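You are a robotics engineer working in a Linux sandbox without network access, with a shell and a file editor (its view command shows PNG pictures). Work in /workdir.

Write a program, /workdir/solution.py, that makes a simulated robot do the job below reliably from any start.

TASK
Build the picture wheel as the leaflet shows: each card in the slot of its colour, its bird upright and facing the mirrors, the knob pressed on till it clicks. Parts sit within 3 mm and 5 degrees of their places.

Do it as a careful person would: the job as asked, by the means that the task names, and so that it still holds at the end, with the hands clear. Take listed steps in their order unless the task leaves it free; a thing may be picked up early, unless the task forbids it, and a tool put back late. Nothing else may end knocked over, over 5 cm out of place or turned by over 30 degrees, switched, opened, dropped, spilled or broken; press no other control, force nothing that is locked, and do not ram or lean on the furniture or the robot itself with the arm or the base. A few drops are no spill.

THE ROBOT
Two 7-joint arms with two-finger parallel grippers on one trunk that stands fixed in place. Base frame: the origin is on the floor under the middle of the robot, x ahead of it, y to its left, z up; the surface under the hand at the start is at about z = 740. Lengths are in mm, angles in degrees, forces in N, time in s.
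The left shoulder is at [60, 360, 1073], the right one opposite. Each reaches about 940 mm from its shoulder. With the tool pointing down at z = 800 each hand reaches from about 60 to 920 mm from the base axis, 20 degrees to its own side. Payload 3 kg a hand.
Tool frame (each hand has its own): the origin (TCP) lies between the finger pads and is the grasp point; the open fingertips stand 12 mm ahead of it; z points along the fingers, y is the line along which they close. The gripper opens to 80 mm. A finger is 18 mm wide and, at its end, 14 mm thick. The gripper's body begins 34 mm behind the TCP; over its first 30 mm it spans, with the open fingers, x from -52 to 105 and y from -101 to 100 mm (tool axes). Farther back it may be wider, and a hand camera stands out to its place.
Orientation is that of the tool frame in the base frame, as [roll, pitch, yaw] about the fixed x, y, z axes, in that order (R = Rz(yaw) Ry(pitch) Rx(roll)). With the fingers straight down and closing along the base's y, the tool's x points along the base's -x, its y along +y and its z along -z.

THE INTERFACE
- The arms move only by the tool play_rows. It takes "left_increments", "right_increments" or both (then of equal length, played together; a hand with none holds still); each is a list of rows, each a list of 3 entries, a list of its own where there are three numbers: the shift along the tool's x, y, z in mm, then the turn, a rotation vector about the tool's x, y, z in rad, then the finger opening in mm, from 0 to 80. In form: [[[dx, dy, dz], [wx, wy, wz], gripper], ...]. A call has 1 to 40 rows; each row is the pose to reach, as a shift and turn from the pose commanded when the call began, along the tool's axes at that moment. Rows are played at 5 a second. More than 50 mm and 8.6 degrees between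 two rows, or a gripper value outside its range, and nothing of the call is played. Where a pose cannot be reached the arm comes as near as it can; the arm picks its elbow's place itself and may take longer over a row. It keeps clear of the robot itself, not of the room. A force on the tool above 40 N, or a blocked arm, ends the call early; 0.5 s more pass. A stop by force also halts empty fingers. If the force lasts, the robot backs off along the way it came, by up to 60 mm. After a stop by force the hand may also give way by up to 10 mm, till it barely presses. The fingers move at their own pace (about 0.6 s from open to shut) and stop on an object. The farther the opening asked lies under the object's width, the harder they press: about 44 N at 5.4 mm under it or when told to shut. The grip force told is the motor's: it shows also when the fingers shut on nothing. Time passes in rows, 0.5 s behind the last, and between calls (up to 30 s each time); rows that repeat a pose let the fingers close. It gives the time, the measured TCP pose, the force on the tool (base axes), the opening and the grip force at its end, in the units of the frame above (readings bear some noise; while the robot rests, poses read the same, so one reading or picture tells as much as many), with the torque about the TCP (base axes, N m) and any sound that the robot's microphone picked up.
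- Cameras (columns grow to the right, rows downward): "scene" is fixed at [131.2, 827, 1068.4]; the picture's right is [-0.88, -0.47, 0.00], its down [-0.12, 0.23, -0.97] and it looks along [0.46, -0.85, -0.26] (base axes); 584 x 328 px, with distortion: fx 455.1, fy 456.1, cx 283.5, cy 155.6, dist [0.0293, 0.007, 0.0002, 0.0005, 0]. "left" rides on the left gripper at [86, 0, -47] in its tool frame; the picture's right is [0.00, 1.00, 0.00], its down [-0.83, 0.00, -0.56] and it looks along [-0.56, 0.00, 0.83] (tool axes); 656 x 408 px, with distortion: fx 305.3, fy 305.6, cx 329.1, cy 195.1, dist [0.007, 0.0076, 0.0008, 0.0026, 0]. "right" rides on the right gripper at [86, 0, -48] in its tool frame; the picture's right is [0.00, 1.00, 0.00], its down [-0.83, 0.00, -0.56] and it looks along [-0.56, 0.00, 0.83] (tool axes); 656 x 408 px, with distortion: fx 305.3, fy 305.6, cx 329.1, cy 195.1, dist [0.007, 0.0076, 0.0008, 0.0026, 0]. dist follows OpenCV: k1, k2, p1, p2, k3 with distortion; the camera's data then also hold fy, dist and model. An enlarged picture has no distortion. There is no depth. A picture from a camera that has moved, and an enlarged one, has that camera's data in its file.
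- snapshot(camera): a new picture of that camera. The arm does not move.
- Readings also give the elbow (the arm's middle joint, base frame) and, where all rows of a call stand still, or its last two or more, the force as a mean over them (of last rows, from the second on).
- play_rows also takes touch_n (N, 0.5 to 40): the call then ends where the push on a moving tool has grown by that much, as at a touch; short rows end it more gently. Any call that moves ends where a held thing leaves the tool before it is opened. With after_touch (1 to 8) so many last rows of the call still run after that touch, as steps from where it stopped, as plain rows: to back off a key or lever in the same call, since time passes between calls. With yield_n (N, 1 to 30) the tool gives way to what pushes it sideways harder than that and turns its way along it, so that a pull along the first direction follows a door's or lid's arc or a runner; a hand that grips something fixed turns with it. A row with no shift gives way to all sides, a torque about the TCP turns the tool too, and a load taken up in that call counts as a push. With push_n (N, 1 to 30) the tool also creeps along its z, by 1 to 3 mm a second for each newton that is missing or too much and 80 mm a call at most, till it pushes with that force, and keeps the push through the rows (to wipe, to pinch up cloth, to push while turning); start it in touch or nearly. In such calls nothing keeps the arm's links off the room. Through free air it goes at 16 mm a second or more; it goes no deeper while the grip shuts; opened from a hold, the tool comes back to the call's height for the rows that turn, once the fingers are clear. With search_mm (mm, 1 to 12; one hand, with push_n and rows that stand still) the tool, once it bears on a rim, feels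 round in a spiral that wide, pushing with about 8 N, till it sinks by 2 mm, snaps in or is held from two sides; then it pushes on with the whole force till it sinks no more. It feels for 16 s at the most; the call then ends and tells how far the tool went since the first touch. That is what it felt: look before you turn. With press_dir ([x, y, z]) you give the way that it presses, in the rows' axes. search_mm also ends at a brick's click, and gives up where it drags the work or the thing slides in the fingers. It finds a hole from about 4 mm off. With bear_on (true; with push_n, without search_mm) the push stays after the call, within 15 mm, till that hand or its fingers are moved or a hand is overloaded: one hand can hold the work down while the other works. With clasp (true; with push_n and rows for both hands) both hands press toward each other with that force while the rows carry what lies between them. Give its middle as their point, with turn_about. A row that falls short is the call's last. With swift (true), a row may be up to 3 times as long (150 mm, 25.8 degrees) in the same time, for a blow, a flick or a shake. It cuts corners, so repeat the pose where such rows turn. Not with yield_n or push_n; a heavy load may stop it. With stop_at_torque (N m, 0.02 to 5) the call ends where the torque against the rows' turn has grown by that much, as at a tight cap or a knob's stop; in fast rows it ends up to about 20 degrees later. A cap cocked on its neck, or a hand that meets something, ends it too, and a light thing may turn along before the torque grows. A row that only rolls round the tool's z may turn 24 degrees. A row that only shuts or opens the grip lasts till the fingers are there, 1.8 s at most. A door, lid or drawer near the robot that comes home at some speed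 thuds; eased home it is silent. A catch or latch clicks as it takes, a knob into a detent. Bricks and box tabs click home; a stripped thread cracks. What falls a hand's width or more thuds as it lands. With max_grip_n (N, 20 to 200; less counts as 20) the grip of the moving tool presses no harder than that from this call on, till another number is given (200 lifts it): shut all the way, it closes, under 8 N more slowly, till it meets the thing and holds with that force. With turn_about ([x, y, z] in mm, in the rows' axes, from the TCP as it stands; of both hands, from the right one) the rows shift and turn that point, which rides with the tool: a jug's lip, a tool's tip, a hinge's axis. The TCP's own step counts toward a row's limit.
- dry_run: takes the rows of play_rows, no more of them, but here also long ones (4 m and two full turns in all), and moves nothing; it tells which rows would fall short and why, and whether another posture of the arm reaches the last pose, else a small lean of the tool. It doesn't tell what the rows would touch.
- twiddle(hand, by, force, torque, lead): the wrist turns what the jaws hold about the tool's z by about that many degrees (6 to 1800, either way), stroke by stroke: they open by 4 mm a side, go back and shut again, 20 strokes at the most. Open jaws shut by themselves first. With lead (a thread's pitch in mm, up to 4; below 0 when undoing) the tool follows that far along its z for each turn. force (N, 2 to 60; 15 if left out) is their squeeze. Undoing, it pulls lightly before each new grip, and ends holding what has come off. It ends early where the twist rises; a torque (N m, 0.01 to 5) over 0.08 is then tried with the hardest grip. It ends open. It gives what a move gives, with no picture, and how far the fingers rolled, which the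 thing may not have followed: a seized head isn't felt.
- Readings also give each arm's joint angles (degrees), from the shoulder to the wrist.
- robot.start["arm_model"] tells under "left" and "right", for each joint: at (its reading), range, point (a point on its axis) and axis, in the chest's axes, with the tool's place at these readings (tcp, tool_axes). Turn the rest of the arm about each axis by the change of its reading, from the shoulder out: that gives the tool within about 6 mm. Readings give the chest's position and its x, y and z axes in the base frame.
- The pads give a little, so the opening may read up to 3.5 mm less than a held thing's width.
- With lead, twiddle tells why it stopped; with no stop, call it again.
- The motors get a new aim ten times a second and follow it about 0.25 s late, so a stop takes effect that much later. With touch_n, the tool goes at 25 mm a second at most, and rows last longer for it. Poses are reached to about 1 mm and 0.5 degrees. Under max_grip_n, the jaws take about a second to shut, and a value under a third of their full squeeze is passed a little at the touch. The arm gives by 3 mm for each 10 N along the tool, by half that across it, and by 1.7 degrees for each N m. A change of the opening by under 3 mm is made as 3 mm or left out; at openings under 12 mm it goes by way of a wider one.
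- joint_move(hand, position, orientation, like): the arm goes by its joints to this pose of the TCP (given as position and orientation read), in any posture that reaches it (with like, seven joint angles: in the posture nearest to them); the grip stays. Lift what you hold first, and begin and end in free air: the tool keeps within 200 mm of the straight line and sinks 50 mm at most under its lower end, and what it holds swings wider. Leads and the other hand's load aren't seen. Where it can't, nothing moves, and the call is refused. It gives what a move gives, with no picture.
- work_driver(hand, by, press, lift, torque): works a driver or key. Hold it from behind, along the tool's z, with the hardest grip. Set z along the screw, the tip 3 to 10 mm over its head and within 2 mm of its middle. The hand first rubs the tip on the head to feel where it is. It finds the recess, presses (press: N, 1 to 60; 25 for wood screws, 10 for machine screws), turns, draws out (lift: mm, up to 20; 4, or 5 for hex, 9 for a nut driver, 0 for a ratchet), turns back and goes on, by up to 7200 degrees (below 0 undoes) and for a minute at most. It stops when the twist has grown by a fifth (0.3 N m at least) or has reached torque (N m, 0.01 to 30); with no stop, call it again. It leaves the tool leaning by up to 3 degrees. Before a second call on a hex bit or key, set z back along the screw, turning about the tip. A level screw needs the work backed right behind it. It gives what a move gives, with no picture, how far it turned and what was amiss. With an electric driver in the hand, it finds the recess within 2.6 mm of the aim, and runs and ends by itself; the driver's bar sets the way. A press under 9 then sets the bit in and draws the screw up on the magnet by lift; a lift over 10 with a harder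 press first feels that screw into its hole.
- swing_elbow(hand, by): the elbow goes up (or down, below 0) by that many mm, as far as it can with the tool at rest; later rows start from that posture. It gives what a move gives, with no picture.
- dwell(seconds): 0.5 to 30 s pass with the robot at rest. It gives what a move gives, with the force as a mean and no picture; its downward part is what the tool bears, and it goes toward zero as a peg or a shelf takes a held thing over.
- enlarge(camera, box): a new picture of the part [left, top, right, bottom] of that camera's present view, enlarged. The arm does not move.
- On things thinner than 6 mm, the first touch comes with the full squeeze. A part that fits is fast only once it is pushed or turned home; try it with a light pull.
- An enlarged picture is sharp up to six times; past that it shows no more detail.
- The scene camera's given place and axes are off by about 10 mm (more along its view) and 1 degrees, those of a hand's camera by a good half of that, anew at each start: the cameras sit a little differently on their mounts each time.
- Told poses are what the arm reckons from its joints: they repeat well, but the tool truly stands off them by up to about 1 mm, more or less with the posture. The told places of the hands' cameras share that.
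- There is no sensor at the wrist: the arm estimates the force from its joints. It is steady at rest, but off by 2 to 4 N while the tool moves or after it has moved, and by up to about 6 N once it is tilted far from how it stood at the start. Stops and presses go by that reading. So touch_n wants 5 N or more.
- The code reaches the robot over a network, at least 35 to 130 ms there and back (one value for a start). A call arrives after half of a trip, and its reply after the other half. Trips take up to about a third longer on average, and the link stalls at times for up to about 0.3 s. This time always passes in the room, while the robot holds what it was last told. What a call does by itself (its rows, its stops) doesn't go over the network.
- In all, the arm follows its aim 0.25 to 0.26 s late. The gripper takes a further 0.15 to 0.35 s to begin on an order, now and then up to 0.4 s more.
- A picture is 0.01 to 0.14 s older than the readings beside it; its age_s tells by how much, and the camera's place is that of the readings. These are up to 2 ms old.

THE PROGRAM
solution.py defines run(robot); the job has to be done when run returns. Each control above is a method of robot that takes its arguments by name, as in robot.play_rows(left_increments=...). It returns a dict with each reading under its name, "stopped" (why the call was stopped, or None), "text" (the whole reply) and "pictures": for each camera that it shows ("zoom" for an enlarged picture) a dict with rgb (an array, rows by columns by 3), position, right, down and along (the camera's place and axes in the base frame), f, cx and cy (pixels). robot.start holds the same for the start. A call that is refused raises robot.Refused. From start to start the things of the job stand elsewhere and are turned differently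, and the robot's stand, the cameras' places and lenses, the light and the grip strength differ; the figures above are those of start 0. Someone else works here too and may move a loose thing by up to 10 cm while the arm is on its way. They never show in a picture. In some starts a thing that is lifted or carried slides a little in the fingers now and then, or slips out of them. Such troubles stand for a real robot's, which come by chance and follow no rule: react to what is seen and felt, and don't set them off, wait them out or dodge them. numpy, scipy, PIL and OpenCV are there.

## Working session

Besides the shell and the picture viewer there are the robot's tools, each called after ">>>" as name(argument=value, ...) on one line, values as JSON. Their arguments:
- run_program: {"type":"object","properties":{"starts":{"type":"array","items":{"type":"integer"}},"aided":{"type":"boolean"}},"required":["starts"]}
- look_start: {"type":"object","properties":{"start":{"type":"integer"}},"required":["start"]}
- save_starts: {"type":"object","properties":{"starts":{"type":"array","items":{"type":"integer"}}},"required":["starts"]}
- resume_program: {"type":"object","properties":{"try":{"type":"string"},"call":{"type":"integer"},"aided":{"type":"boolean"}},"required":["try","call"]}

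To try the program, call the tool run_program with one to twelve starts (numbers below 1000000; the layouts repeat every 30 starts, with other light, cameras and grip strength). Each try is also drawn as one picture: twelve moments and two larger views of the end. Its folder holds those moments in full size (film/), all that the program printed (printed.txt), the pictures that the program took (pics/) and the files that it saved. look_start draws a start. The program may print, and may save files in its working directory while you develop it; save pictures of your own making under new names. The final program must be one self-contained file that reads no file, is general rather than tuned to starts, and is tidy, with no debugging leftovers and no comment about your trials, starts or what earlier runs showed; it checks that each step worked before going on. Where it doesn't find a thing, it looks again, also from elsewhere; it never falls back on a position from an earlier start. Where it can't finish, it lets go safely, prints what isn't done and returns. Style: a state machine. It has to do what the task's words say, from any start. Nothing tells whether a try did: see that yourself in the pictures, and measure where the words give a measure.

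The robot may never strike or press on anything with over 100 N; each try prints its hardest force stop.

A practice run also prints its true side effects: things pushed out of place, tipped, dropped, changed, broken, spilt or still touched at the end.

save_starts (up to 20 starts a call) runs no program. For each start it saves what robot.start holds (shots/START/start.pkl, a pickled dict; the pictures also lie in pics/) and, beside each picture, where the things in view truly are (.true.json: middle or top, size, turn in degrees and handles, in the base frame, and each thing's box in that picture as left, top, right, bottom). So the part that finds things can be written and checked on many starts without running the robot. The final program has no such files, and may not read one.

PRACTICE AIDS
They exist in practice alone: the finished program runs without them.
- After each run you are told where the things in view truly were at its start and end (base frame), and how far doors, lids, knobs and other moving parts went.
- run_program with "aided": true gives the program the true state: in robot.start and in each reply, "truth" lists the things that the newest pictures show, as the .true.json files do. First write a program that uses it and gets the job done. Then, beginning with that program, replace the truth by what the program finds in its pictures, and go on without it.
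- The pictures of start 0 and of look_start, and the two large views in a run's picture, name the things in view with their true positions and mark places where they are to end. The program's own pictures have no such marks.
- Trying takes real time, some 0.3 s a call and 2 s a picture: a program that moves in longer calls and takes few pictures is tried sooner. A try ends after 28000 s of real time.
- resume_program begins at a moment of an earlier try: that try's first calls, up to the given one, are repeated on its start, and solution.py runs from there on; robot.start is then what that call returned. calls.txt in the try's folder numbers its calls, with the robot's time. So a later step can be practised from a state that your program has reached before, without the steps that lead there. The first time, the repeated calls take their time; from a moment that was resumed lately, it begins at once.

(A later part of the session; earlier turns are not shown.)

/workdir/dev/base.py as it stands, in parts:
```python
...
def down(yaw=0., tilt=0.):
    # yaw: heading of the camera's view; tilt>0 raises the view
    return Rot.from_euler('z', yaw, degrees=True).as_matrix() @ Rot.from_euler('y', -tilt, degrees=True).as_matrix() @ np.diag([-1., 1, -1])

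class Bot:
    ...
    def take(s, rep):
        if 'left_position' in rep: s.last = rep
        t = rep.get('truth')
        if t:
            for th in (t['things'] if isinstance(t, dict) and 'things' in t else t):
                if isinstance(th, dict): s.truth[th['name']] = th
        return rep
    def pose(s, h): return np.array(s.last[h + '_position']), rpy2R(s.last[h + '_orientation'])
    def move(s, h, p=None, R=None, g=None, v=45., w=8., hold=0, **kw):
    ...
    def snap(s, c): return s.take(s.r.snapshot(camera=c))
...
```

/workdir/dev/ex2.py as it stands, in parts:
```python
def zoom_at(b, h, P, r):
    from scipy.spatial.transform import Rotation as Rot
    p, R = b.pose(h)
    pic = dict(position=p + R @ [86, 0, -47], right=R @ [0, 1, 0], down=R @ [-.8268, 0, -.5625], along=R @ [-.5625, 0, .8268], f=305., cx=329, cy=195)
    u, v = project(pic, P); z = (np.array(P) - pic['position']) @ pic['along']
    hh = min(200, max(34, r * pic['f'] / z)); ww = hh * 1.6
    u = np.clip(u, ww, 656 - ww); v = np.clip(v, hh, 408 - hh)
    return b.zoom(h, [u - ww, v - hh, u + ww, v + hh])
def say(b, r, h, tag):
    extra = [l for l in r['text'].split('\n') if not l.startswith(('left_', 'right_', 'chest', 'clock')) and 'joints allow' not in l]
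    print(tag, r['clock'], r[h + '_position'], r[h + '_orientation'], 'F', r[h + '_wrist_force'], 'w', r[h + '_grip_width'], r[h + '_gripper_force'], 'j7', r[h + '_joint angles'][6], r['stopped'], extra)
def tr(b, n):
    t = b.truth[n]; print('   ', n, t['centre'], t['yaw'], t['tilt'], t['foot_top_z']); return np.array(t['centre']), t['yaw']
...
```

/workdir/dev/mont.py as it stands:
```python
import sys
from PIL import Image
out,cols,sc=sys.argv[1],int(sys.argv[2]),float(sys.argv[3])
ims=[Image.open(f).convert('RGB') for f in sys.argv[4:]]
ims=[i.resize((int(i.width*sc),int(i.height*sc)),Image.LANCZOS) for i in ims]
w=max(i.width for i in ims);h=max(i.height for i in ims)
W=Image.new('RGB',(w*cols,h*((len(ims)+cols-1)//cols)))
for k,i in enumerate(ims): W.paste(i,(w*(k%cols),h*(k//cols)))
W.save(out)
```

```bash
cd /workdir; R=$(ls -d runs/* | tail -1); echo $R; cat $R/printed.txt; python3 dev/mont.py tmp/a.png 3 0.9 $R/pics/*zoom.png;  python3 dev/mont.py tmp/b.png 4 0.7 $(ls $R/pics/*{left,right}.png | grep -v 000_ | sort)
```

```text
runs/006_start0
    walnut wheel foot [531.0, 58.0, 799.0] 46.0 0 [740.0, 859.0]
    brass bearing [464.0, 347.0, 753.0] -64.0 0 [748.0, 758.0]
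    slotted platter [625.0, 348.0, 762.0] -46.0 0 [748.0, 776.0]
obs 4.1 [530.8, -164.2, 969.0] [179.8, 40.0, -90.1] F [0.8, -0.7, 1.8] w 80.0 0.0 j7 -119.2 None []
above 5.9 [463.3, 347.2, 902.8] [-179.8, 0.0, -180.0] F [0.1, 0.7, 0.8] w 50.0 0.1 j7 2.7 None []
at 8.1 [464.5, 347.5, 762.1] [180.0, 0.0, -179.9] F [-1.1, 1.0, -0.7] w 50.0 0.0 j7 -3.8 None []
shut 10.5 [464.5, 347.5, 762.2] [180.0, 0.0, -179.9] F [-0.9, 0.9, -0.9] w 25.5 26.3 j7 -3.8 None []
lift 11.9 [464.1, 346.8, 919.3] [180.0, -0.1, -179.9] F [-0.2, 1.0, -1.5] w 25.5 26.6 j7 3.6 None []
over 14.3 [530.4, 58.0, 884.0] [180.0, 0.0, -179.9] F [-0.2, 0.5, -0.2] w 25.5 27.0 j7 35.1 None []
    brass bearing [530.0, 57.0, 875.0] -67.0 0 [870.0, 881.0]
down 17.4 [531.6, 58.1, 830.7] [180.0, 0.0, -179.9] F [-0.3, 0.9, 1.2] w 25.5 26.4 j7 36.0 None []
    brass bearing [531.0, 58.0, 821.0] -67.0 0 [816.0, 827.0]
open 18.5 [531.5, 58.2, 830.8] [180.0, 0.0, -179.9] F [-0.4, 0.9, 1.7] w 40.5 0.1 j7 36.0 None []
    brass bearing [531.0, 58.0, 775.0] -67.0 0 [770.0, 780.0]
up 19.7 [531.4, 57.2, 918.9] [180.0, 0.1, -179.9] F [0.0, 0.5, -0.5] w 40.5 0.1 j7 34.6 None []
above 21.6 [625.5, 348.0, 911.9] [-179.8, -0.1, 180.0] F [-1.3, -0.5, -0.3] w 50.5 0.1 j7 -0.1 None []
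    slotted platter [625.0, 348.0, 762.0] -46.0 0 [748.0, 776.0]
at 23.8 [624.8, 348.8, 772.5] [179.8, 0.1, 179.1] F [-1.4, 2.2, 0.0] w 50.5 0.0 j7 -2.8 None []
shut 25.8 [624.7, 348.8, 772.7] [179.8, 0.1, 178.7] F [-1.3, 2.7, 0.2] w 29.8 44.1 j7 -3.1 None []
lift 27.2 [624.7, 348.0, 919.6] [179.8, 0.0, 178.7] F [0.0, 1.1, -2.5] w 29.8 44.3 j7 -1.2 None []
dwell 28.4 [624.9, 348.0, 920.0] [179.8, 0.1, 178.7] F [-1.0, 0.8, -2.5] w 29.8 43.8 j7 -1.3 None []
over 30.8 [532.0, 57.7, 898.8] [-179.8, 0.0, -179.9] F [-0.2, 0.7, -1.1] w 29.8 43.4 j7 34.3 None []
    slotted platter [532.0, 57.0, 888.0] -44.0 0 [874.0, 903.0]
down 34.5 [531.3, 58.2, 830.5] [-179.8, 0.1, -179.9] F [-1.4, 0.5, 0.1] w 29.8 44.0 j7 35.3 None []
    slotted platter [532.0, 58.0, 820.0] -44.0 0 [805.0, 835.0]
open 35.8 [531.3, 58.2, 830.7] [-179.8, 0.1, -179.9] F [-1.3, 0.6, 1.3] w 39.8 0.1 j7 35.3 None []
    slotted platter [531.0, 58.0, 794.0] -44.0 0 [780.0, 808.0]
up 37.1 [531.4, 58.0, 938.6] [-179.8, 0.1, -179.9] F [-0.9, 1.1, -0.2] w 39.8 0.1 j7 33.9 None []
    slotted platter [531.0, 58.0, 794.0] -44.0 0 [780.0, 808.0]
    walnut wheel foot [531.0, 58.0, 799.0] 46.0 0 [740.0, 859.0]
away 39.1 [530.2, 257.3, 980.2] [-179.9, 0.0, -180.0] F [-1.3, 0.4, 0.1] w 39.8 0.1 j7 12.4 None []
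obs 42.3 [531.1, 279.9, 967.4] [179.6, 39.7, 89.6] F [-1.3, 0.2, 0.9] w 39.8 0.1 j7 -126.5 None []
    mirror drum [623.0, -138.0, 779.0] -11.0 0 [748.0, 810.0]
up 44.1 [530.0, -163.3, 1027.7] [179.8, 40.0, -90.1] F [0.1, -0.4, 0.0] w 80.0 0.1 j7 -109.9 None []
above 47.8 [623.8, -137.8, 929.8] [-179.9, 0.0, 168.9] F [-1.1, 0.3, -0.2] w 80.0 0.1 j7 23.2 None []
at 49.9 [623.3, -137.4, 795.6] [-179.9, 0.1, 169.0] F [-0.7, -0.6, 1.0] w 80.0 0.0 j7 16.9 None []
shut 51.8 [622.9, -137.1, 795.9] [-180.0, 0.1, 169.0] F [-0.5, -0.6, 0.1] w 67.5 43.8 j7 16.9 None []
lift 53.2 [623.1, -139.3, 939.9] [-179.9, 0.1, 169.0] F [-1.6, 1.0, -2.1] w 67.5 44.3 j7 23.7 None []
dwell 54.4 [623.2, -139.4, 939.6] [-180.0, 0.1, 169.0] F [-1.6, 1.1, -2.0] w 67.5 44.6 j7 23.6 None []
over 56.9 [530.6, 58.4, 919.7] [179.8, 0.1, -178.8] F [-1.1, 0.4, -0.4] w 67.5 44.1 j7 32.7 None []
    mirror drum [531.0, 58.0, 903.0] 1.0 0 [872.0, 934.0]
down 61.3 [531.3, 58.3, 846.1] [179.8, 0.1, -178.8] F [-0.3, 0.0, -0.9] w 67.5 44.4 j7 29.8 stopped in row 18 (right hand): the force on the tool changed by as much as was asked; the commanded pose now lies on the row's line, as far along as the tool got ["stopped in row 18 (right hand): the force on the tool changed by as much as was asked; the commanded pose now lies on the row's line, as far along as the tool got"]
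    mirror drum [531.0, 58.0, 829.0] 1.0 0 [798.0, 860.0]
open 62.6 [530.9, 56.8, 846.1] [179.8, 0.1, -178.9] F [-0.5, 0.1, 0.7] w 79.5 0.0 j7 29.8 None []
    mirror drum [531.0, 58.0, 817.0] 1.0 0 [786.0, 848.0]
    slotted platter [531.0, 58.0, 794.0] -44.0 0 [780.0, 808.0]
up 63.9 [530.5, 58.7, 939.3] [179.8, 0.1, -178.8] F [0.2, 0.3, -0.3] w 79.5 0.1 j7 33.2 None []
    slotted platter [531.0, 58.0, 794.0] -44.0 0 [780.0, 808.0]
    walnut wheel foot [531.0, 58.0, 799.0] 46.0 0 [740.0, 859.0]
```

View /workdir/tmp/a.png

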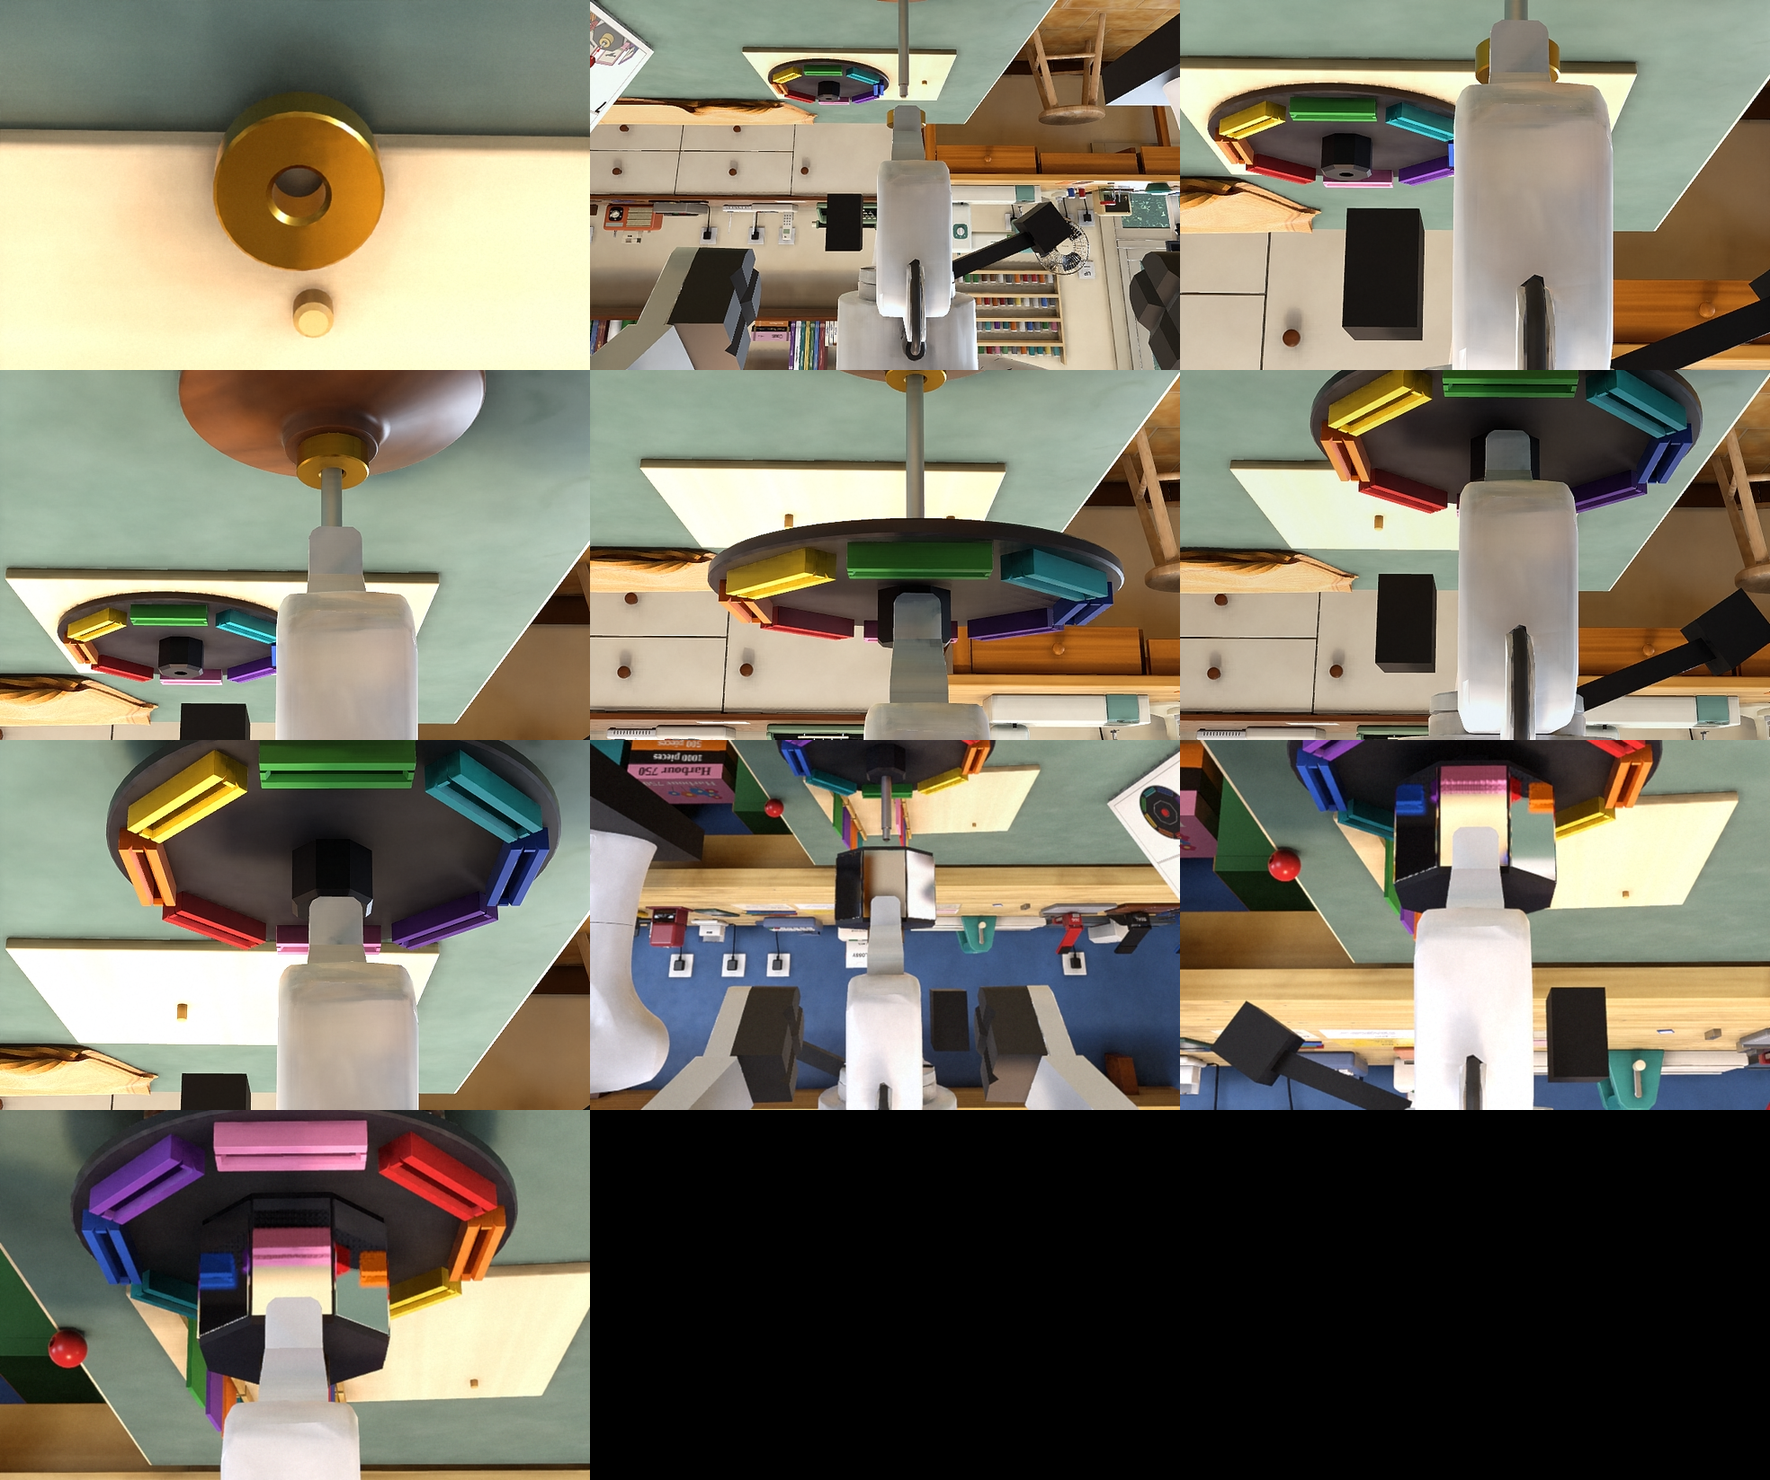

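View /workdir/tmp/b.png

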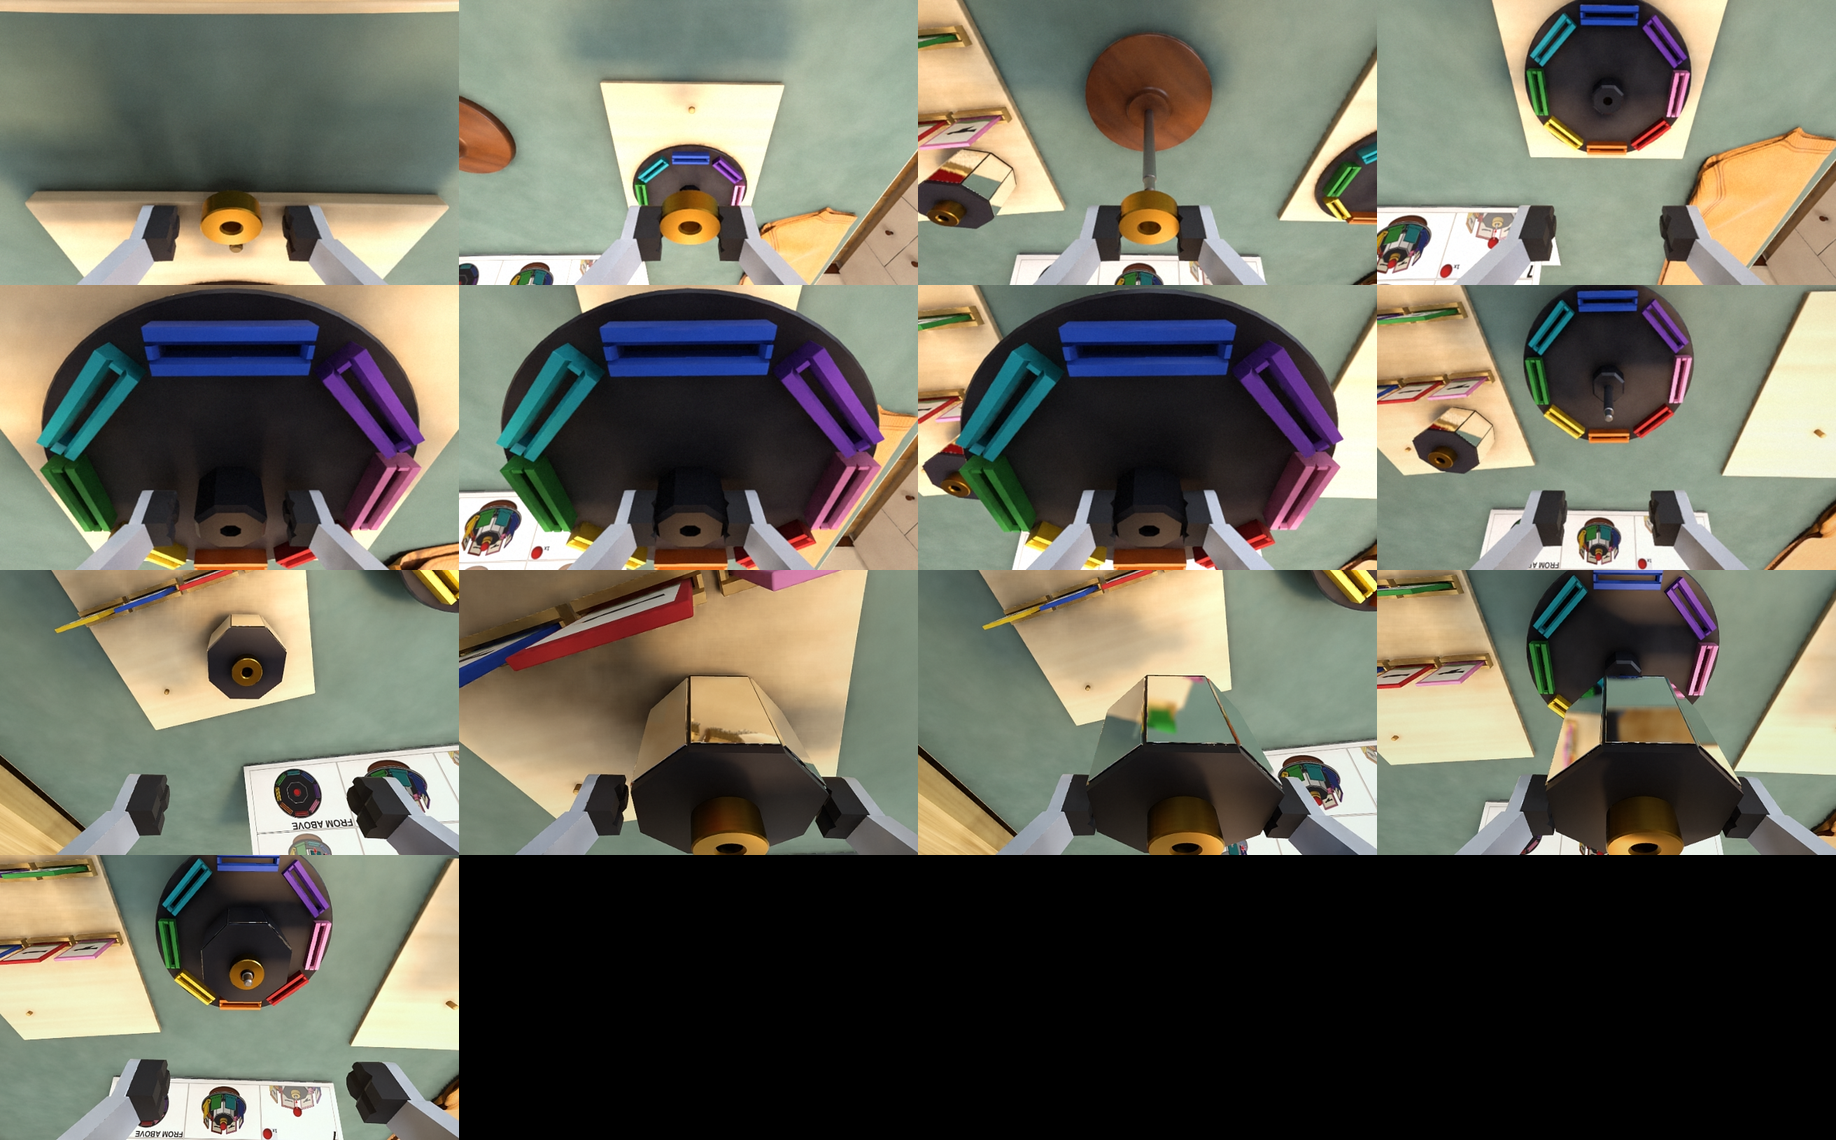

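```bash
cd /workdir
python3 - <<'E'
s=open('dev/ex2.py').read()
head=s[:s.index('def run')]
open('dev/hd.py','w').write(head)
E
cat > dev/ex3.py <<'E'
def run(robot):
    b = Bot(robot); b.grip['left'] = 80
    def mv(h, tag, *a, **k):
        r = b.move(h, *a, **k); say(b, r, h, tag); return r
    def fine(h, p, R, n=2):
        for i in range(n):
            b.move(h, p, R); q, S = b.pose(h); print('  err', np.round(q - p, 1), np.round(np.degrees(Rot.from_matrix(S @ R.T).as_rotvec()), 1))
    b.snap('right'); F, _ = tr(b, 'walnut wheel foot'); P, py = tr(b, 'slotted platter')
    mv('left', 'back', b.pose('left')[0] + [0, 60, 0])
    # orange lies at yaw+45
    for i, (c, k) in enumerate([('red', 0), ('orange', 1), ('yellow', 2)]):
        mv('right', 'see', [520, -190, 950], down(90), g=20); b.snap('right')
        C, cy = tr(b, c + ' bird card'); R = down(cy + 180)
        mv('right', 'above', [C[0], C[1], 840], R, g=16); b.snap('right')
        fine('right', np.array([C[0], C[1], 799.]), R)
        mv('right', 'shut', g=0, max_grip_n=30); zoom_at(b, 'right', C + [0, 0, 8], 36)
        mv('right', 'lift', [C[0], C[1], 830], v=10); mv('right', 'lift', [C[0], C[1], 910]); zoom_at(b, 'right', b.pose('right')[0] - [0, 0, 18], 36)
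        P, py = tr(b, 'slotted platter')
        phi = py + 90 - 45 * k
        S = np.array([F[0] + 70.5 * np.cos(np.radians(phi)), F[1] + 70.5 * np.sin(np.radians(phi)), 786 + 51.])
        R = down(phi + 90)
        mv('right', 'over', S + [0, 0, 70], R); b.snap('right')
        fine('right', S + [0, 0, 18], R, 3); b.snap('right'); zoom_at(b, 'left', S - [0, 0, 20], 60)
        mv('right', 'in', S - [0, 0, 2], R, v=3, touch_n=6); tr(b, c + ' bird card')
        mv('right', 'open', g=14)
        mv('right', 'up', S + [0, 0, 80], R); b.snap('right'); tr(b, c + ' bird card'); tr(b, 'slotted platter'); tr(b, 'walnut wheel foot')
    # turn the wheel by the collar
    top = np.array([F[0], F[1], 852.5])
    mv('right', 'above', top + [0, 0, 40], down(0), g=40)
    fine('right', top, down(0))
    mv('right', 'shut', g=0, max_grip_n=20)
    mv('right', 'turn', top, down(135), w=8)
    mv('right', 'open', g=40); mv('right', 'up', top + [0, 0, 80]); b.snap('right'); tr(b, 'slotted platter'); tr(b, 'walnut wheel foot'); tr(b, 'red bird card')
    b.take(robot.dwell(seconds=3)); b.snap('right'); tr(b, 'slotted platter')
E
cat dev/base.py dev/hd.py dev/ex3.py > solution.py
```

```text
(no output)
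```

>>> resume_program(try="006_start0", call=53, aided=true)

```text
start 0: the program ran to its end; ended at 143 s after 78 calls; force stops 0; side effects: none; picture: runs/007_start0/film.png
truly, at the start (base frame, mm): walnut wheel foot middle [531.0, 58.0, 799.0], turned 46.0 degrees; brass bearing middle [464.0, 347.0, 753.0], turned -64.0 degrees; slotted platter middle [625.0, 348.0, 762.0], turned -46.0 degrees; mirror drum middle [623.0, -138.0, 779.0], turned -11.0 degrees; red bird card middle [551.0, -157.0, 774.0], turned -84.0 degrees; orange bird card middle [487.0, -218.0, 774.0], turned -84.0 degrees; yellow bird card middle [562.0, -264.0, 774.0], turned -84.0 degrees; green bird card middle [476.0, -110.0, 774.0], turned -84.0 degrees; teal bird card middle [492.0, -271.0, 774.0], turned -84.0 degrees; blue bird card middle [556.0, -211.0, 774.0], turned -84.0 degrees; purple bird card middle [481.0, -164.0, 774.0], turned -84.0 degrees; pink bird card middle [545.0, -103.0, 774.0], turned -84.0 degrees; ball knob middle [389.0, -161.0, 751.0], turned 48.0 degrees; platter board middle [590.0, 349.0, 750.0], turned -91.0 degrees; bird card board middle [578.0, -181.0, 748.0], turned -84.0 degrees
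truly, at the end (base frame, mm): walnut wheel foot middle [531.0, 58.0, 799.0], turned 46.0 degrees; brass bearing middle [531.0, 58.0, 775.0], turned -66.0 degrees; slotted platter middle [531.0, 58.0, 794.0], turned 88.0 degrees; mirror drum middle [531.0, 58.0, 817.0], turned 137.0 degrees; red bird card middle [462.0, 60.0, 812.0], turned 88.0 degrees; orange bird card middle [484.0, 109.0, 812.0], turned 43.0 degrees; yellow bird card middle [534.0, 128.0, 812.0], turned -2.0 degrees; green bird card middle [476.0, -110.0, 774.0], turned -84.0 degrees; teal bird card middle [492.0, -271.0, 774.0], turned -84.0 degrees; blue bird card middle [556.0, -211.0, 774.0], turned -84.0 degrees; purple bird card middle [481.0, -164.0, 774.0], turned -84.0 degrees; pink bird card middle [545.0, -103.0, 774.0], turned -84.0 degrees; ball knob middle [389.0, -161.0, 751.0], turned 48.0 degrees; platter board middle [590.0, 349.0, 750.0], turned -91.0 degrees; bird card board middle [578.0, -181.0, 748.0], turned -84.0 degrees; picture wheel leaflet middle [920.0, 41.0, 873.0], turned -91.0 degrees
 60.0, 812.0] -88.0 0 [786.0, 838.0]
    slotted platter [532.0, 58.0, 794.0] -43.0 0 [780.0, 808.0]
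    walnut wheel foot [531.0, 58.0, 799.0] 46.0 0 [740.0, 859.0]
see 109.3 [518.9, -190.1, 949.8] [179.9, 0.2, -90.1] F [0.2, -0.4, -0.8] w 20.5 0.0 j7 -70.0 None []
    yellow bird card [562.0, -264.0, 774.0] -84.0 0 [748.0, 800.0]
above 110.8 [563.1, -264.2, 839.6] [-180.0, 0.0, -84.1] F [-0.4, -0.4, -0.1] w 16.5 0.1 j7 -96.3 None []
  err [-0.4  0.8  0.5] [-0.1 -0.  -0.2]
  err [ 0.2 -0.2 -0.6] [-0.1 -0.   0.4]
shut 115.2 [562.1, -264.1, 798.5] [180.0, -0.1, -83.6] F [-0.9, 0.5, 0.4] w 2.5 26.8 j7 -99.6 None []
lift 116.8 [561.5, -264.3, 830.4] [180.0, -0.1, -83.6] F [-0.9, 0.8, -1.0] w 2.5 26.9 j7 -96.8 None []
lift 117.8 [561.8, -264.0, 909.9] [179.9, -0.1, -83.6] F [-0.6, -0.5, -0.1] w 2.5 26.8 j7 -89.9 None []
    slotted platter [532.0, 58.0, 794.0] -43.0 0 [780.0, 808.0]
over 119.9 [584.1, 9.8, 908.0] [180.0, 0.1, -132.9] F [-0.5, 2.0, 0.2] w 2.2 26.1 j7 -21.6 None []
  err [-0.2  0.1 -0.2] [ 0.1 -0.1  0. ]
  err [-0.5 -0.2 -0.1] [ 0.1 -0.1  0.1]
  err [ 0.1 -0.  -0.1] [ 0.1 -0.1 -0.4]
in 124.9 [582.6, 10.9, 838.4] [179.9, 0.1, -132.8] F [-0.8, -0.1, 5.3] w 2.2 26.8 j7 -23.4 None []
    yellow bird card [584.0, 11.0, 810.0] -133.0 1 [784.0, 837.0]
open 126.5 [582.5, 11.0, 838.5] [180.0, 0.1, -132.9] F [0.7, 0.5, 0.3] w 14.2 0.1 j7 -23.2 None []
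up 127.5 [582.6, 9.4, 913.7] [180.0, 0.0, -132.9] F [-0.5, 0.0, -0.2] w 14.2 0.1 j7 -20.7 None []
    yellow bird card [583.0, 12.0, 812.0] -133.0 2 [786.0, 838.0]
    slotted platter [531.0, 58.0, 794.0] -43.0 0 [780.0, 808.0]
    walnut wheel foot [531.0, 58.0, 799.0] 46.0 0 [740.0, 859.0]
above 129.4 [531.3, 57.9, 892.2] [-179.8, -0.2, 179.7] F [-1.0, 0.7, 0.2] w 40.2 0.0 j7 29.1 None []
  err [0.3 0.6 1.3] [-0.1  0.2 -0.1]
  err [-0.8 -0.4 -0.8] [ 0.1 -0.1  0.5]
shut 132.9 [530.4, 58.4, 851.8] [179.9, 0.1, -179.5] F [-0.3, 3.2, 0.0] w 25.8 17.8 j7 26.9 None []
turn 137.0 [531.1, 58.3, 852.0] [-179.7, 0.0, -45.2] F [-1.3, 2.3, 0.2] w 25.8 17.3 j7 -94.3 None []
open 138.2 [531.4, 57.2, 852.0] [-179.7, 0.0, -45.0] F [-0.2, -0.2, 0.5] w 39.8 0.0 j7 -94.6 None []
up 139.2 [531.2, 57.8, 933.1] [-179.7, 0.0, -45.1] F [-0.3, -0.2, -1.4] w 39.8 0.1 j7 -93.9 None []
    slotted platter [531.0, 58.0, 794.0] 88.0 0 [780.0, 808.0]
    walnut wheel foot [531.0, 58.0, 799.0] 46.0 0 [740.0, 859.0]
    red bird card [462.0, 60.0, 812.0] 88.0 0 [786.0, 838.0]
    slotted platter [531.0, 58.0, 794.0] 88.0 0 [780.0, 808.0]
```

```bash
cd /workdir; R=$(ls -d runs/* | tail -1); echo $R; cut -c1-150 $R/printed.txt | head -60; ls $R/pics | grep png | tr '\n' ' '
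```

```text
runs/007_start0
    walnut wheel foot [531.0, 58.0, 799.0] 46.0 0 [740.0, 859.0]
    slotted platter [531.0, 58.0, 794.0] -44.0 0 [780.0, 808.0]
back 65.3 [531.2, 339.2, 968.1] [179.7, 39.8, 89.8] F [-1.3, -0.3, 1.4] w 79.8 0.0 j7 -130.1 None []
see 68.3 [520.0, -190.4, 949.7] [-179.9, 0.3, -89.9] F [-0.5, 0.5, -0.3] w 20.0 0.0 j7 -70.4 None []
    red bird card [551.0, -157.0, 774.0] -84.0 0 [748.0, 800.0]
above 69.6 [550.8, -157.4, 839.7] [179.4, -0.4, -84.1] F [-1.4, 0.1, 0.1] w 16.0 0.0 j7 -82.4 None []
  err [0.2 0.  0.8] [ 0.1 -0.5 -0.2]
  err [ 0.1 -0.1 -0.6] [-0.2 -0.   0.3]
shut 72.8 [551.2, -157.1, 798.4] [180.0, -0.2, -83.7] F [-1.0, 0.4, -0.9] w 2.5 26.9 j7 -85.2 None []
lift 74.3 [551.1, -157.3, 829.6] [180.0, -0.2, -83.7] F [-0.4, -0.7, -0.3] w 2.5 26.8 j7 -83.2 None []
lift 75.3 [550.9, -156.9, 910.4] [179.9, -0.2, -83.7] F [-0.1, 0.7, 0.3] w 2.5 27.1 j7 -78.1 None []
    slotted platter [531.0, 58.0, 794.0] -44.0 0 [780.0, 808.0]
over 77.2 [581.4, 109.0, 908.5] [-179.8, 0.1, -44.1] F [-1.0, -0.2, -1.5] w 2.5 26.3 j7 -97.4 None []
  err [-0.4 -0.9 -0.4] [ 0.2 -0.1 -0.3]
  err [-0.1  0.4  0.3] [-0.   0.4  0.2]
  err [0.2 0.3 0.2] [-0.3 -0.3  0.2]
in 83.2 [579.0, 109.3, 834.8] [-179.9, 0.0, -44.3] F [-1.4, 0.3, 1.0] w 2.5 27.1 j7 -97.3 None []
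    red bird card [579.0, 109.0, 811.0] -44.0 0 [785.0, 837.0]
open 84.4 [579.1, 109.1, 833.8] [-179.9, 0.0, -44.3] F [-1.9, 0.1, 0.0] w 14.5 0.0 j7 -97.3 None []
up 85.6 [580.1, 108.2, 917.1] [179.8, 0.2, -43.7] F [-1.5, 1.4, 0.0] w 14.5 0.1 j7 -97.9 None []
    red bird card [579.0, 109.0, 812.0] -44.0 1 [786.0, 838.0]
    slotted platter [531.0, 58.0, 794.0] -43.0 0 [780.0, 808.0]
    walnut wheel foot [531.0, 58.0, 799.0] 46.0 0 [740.0, 859.0]
see 88.5 [519.2, -188.5, 950.5] [-179.7, 0.2, -90.0] F [-0.9, 0.1, 0.3] w 20.5 0.1 j7 -69.8 None []
    orange bird card [487.0, -218.0, 774.0] -84.0 0 [748.0, 800.0]
above 90.6 [487.1, -219.4, 840.2] [179.8, 0.0, -84.1] F [-0.9, 1.2, 0.8] w 16.5 0.0 j7 -85.4 None []
  err [-0.2  0.2 -0.4] [-0.2 -0.1 -0.2]
  err [-0.6  0.8  0.8] [0.2 0.  0.4]
shut 94.9 [486.5, -217.6, 799.7] [-180.0, 0.2, -84.1] F [0.1, -0.4, 0.3] w 2.5 27.1 j7 -90.5 None []
lift 96.4 [487.2, -218.4, 830.0] [-180.0, 0.2, -84.1] F [0.6, 0.3, -1.8] w 2.5 27.3 j7 -86.6 None []
lift 97.4 [486.8, -217.8, 909.7] [-180.0, 0.1, -84.1] F [-0.6, 1.6, 0.1] w 2.5 27.3 j7 -77.4 None []
    slotted platter [531.0, 58.0, 794.0] -43.0 0 [780.0, 808.0]
over 99.7 [600.4, 61.6, 906.7] [-179.9, 0.0, -87.8] F [-1.6, -1.4, -0.3] w 2.5 26.8 j7 -60.2 None []
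  err [ 0.3 -0.8  0.6] [-0.1  0.1  0.1]
  err [ 0.1  0.7 -0.1] [-0.1  0.1  0.1]
  err [-0.5 -0.2 -0.6] [-0.1  0.1  0.1]
in 105.0 [601.3, 60.5, 836.7] [-179.7, 0.1, -88.4] F [-1.3, -0.3, 0.6] w 2.5 26.9 j7 -61.3 stopped in row 7 (right hand): the force on the tool change
    orange bird card [602.0, 60.0, 811.0] -88.0 0 [785.0, 837.0]
open 106.2 [601.3, 60.5, 836.7] [-179.7, 0.1, -88.4] F [-0.6, 0.4, 0.1] w 14.5 0.0 j7 -61.3 None []
up 107.2 [602.4, 59.7, 916.6] [179.9, 0.0, -87.8] F [0.3, -0.2, -1.4] w 14.5 0.1 j7 -60.4 None []
    orange bird card [601.0, 60.0, 812.0] -88.0 0 [786.0, 838.0]
    slotted platter [532.0, 58.0, 794.0] -43.0 0 [780.0, 808.0]
    walnut wheel foot [531.0, 58.0, 799.0] 46.0 0 [740.0, 859.0]
see 109.3 [518.9, -190.1, 949.8] [179.9, 0.2, -90.1] F [0.2, -0.4, -0.8] w 20.5 0.0 j7 -70.0 None []
    yellow bird card [562.0, -264.0, 774.0] -84.0 0 [748.0, 800.0]
above 110.8 [563.1, -264.2, 839.6] [-180.0, 0.0, -84.1] F [-0.4, -0.4, -0.1] w 16.5 0.1 j7 -96.3 None []
  err [-0.4  0.8  0.5] [-0.1 -0.  -0.2]
  err [ 0.2 -0.2 -0.6] [-0.1 -0.   0.4]
shut 115.2 [562.1, -264.1, 798.5] [180.0, -0.1, -83.6] F [-0.9, 0.5, 0.4] w 2.5 26.8 j7 -99.6 None []
lift 116.8 [561.5, -264.3, 830.4] [180.0, -0.1, -83.6] F [-0.9, 0.8, -1.0] w 2.5 26.9 j7 -96.8 None []
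lift 117.8 [561.8, -264.0, 909.9] [179.9, -0.1, -83.6] F [-0.6, -0.5, -0.1] w 2.5 26.8 j7 -89.9 None []
    slotted platter [532.0, 58.0, 794.0] -43.0 0 [780.0, 808.0]
over 119.9 [584.1, 9.8, 908.0] [180.0, 0.1, -132.9] F [-0.5, 2.0, 0.2] w 2.2 26.1 j7 -21.6 None []
  err [-0.2  0.1 -0.2] [ 0.1 -0.1  0. ]
  err [-0.5 -0.2 -0.1] [ 0.1 -0.1  0.1]
  err [ 0.1 -0.  -0.1] [ 0.1 -0.1 -0.4]
in 124.9 [582.6, 10.9, 838.4] [179.9, 0.1, -132.8] F [-0.8, -0.1, 5.3] w 2.2 26.8 j7 -23.4 None []
    yellow bird card [584.0, 11.0, 810.0] -133.0 1 [784.0, 837.0]
open 126.5 [582.5, 11.0, 838.5] [180.0, 0.1, -132.9] F [0.7, 0.5, 0.3] w 14.2 0.1 j7 -23.2 None []
up 127.5 [582.6, 9.4, 913.7] [180.0, 0.0, -132.9] F [-0.5, 0.0, -0.2] w 14.2 0.1 j7 -20.7 None []
064_right.png 065_right.png 069_right.png 071_right.png 075_zoom.png 079_zoom.png 081_right.png 086_right.png 087_zoom.png 092_right.png 094_right.png 097_right.png 101_zoom.png 105_zoom.png 107_right.png 112_right.png 113_zoom.png 118_right.png 120_right.png 122_right.png 127_zoom.png 130_zoom.png 132_right.png 137_right.png 138_zoom.png 142_right.png 152_right.png 154_right.png 
```

```bash
cd /workdir; R=runs/007_start0/pics; python3 dev/mont.py tmp/a.png 3 0.85 $R/{069_right,071_right,075_zoom,079_zoom,081_right,086_right,087_zoom,137_right,152_right}.png
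```

```text
(no output)
```

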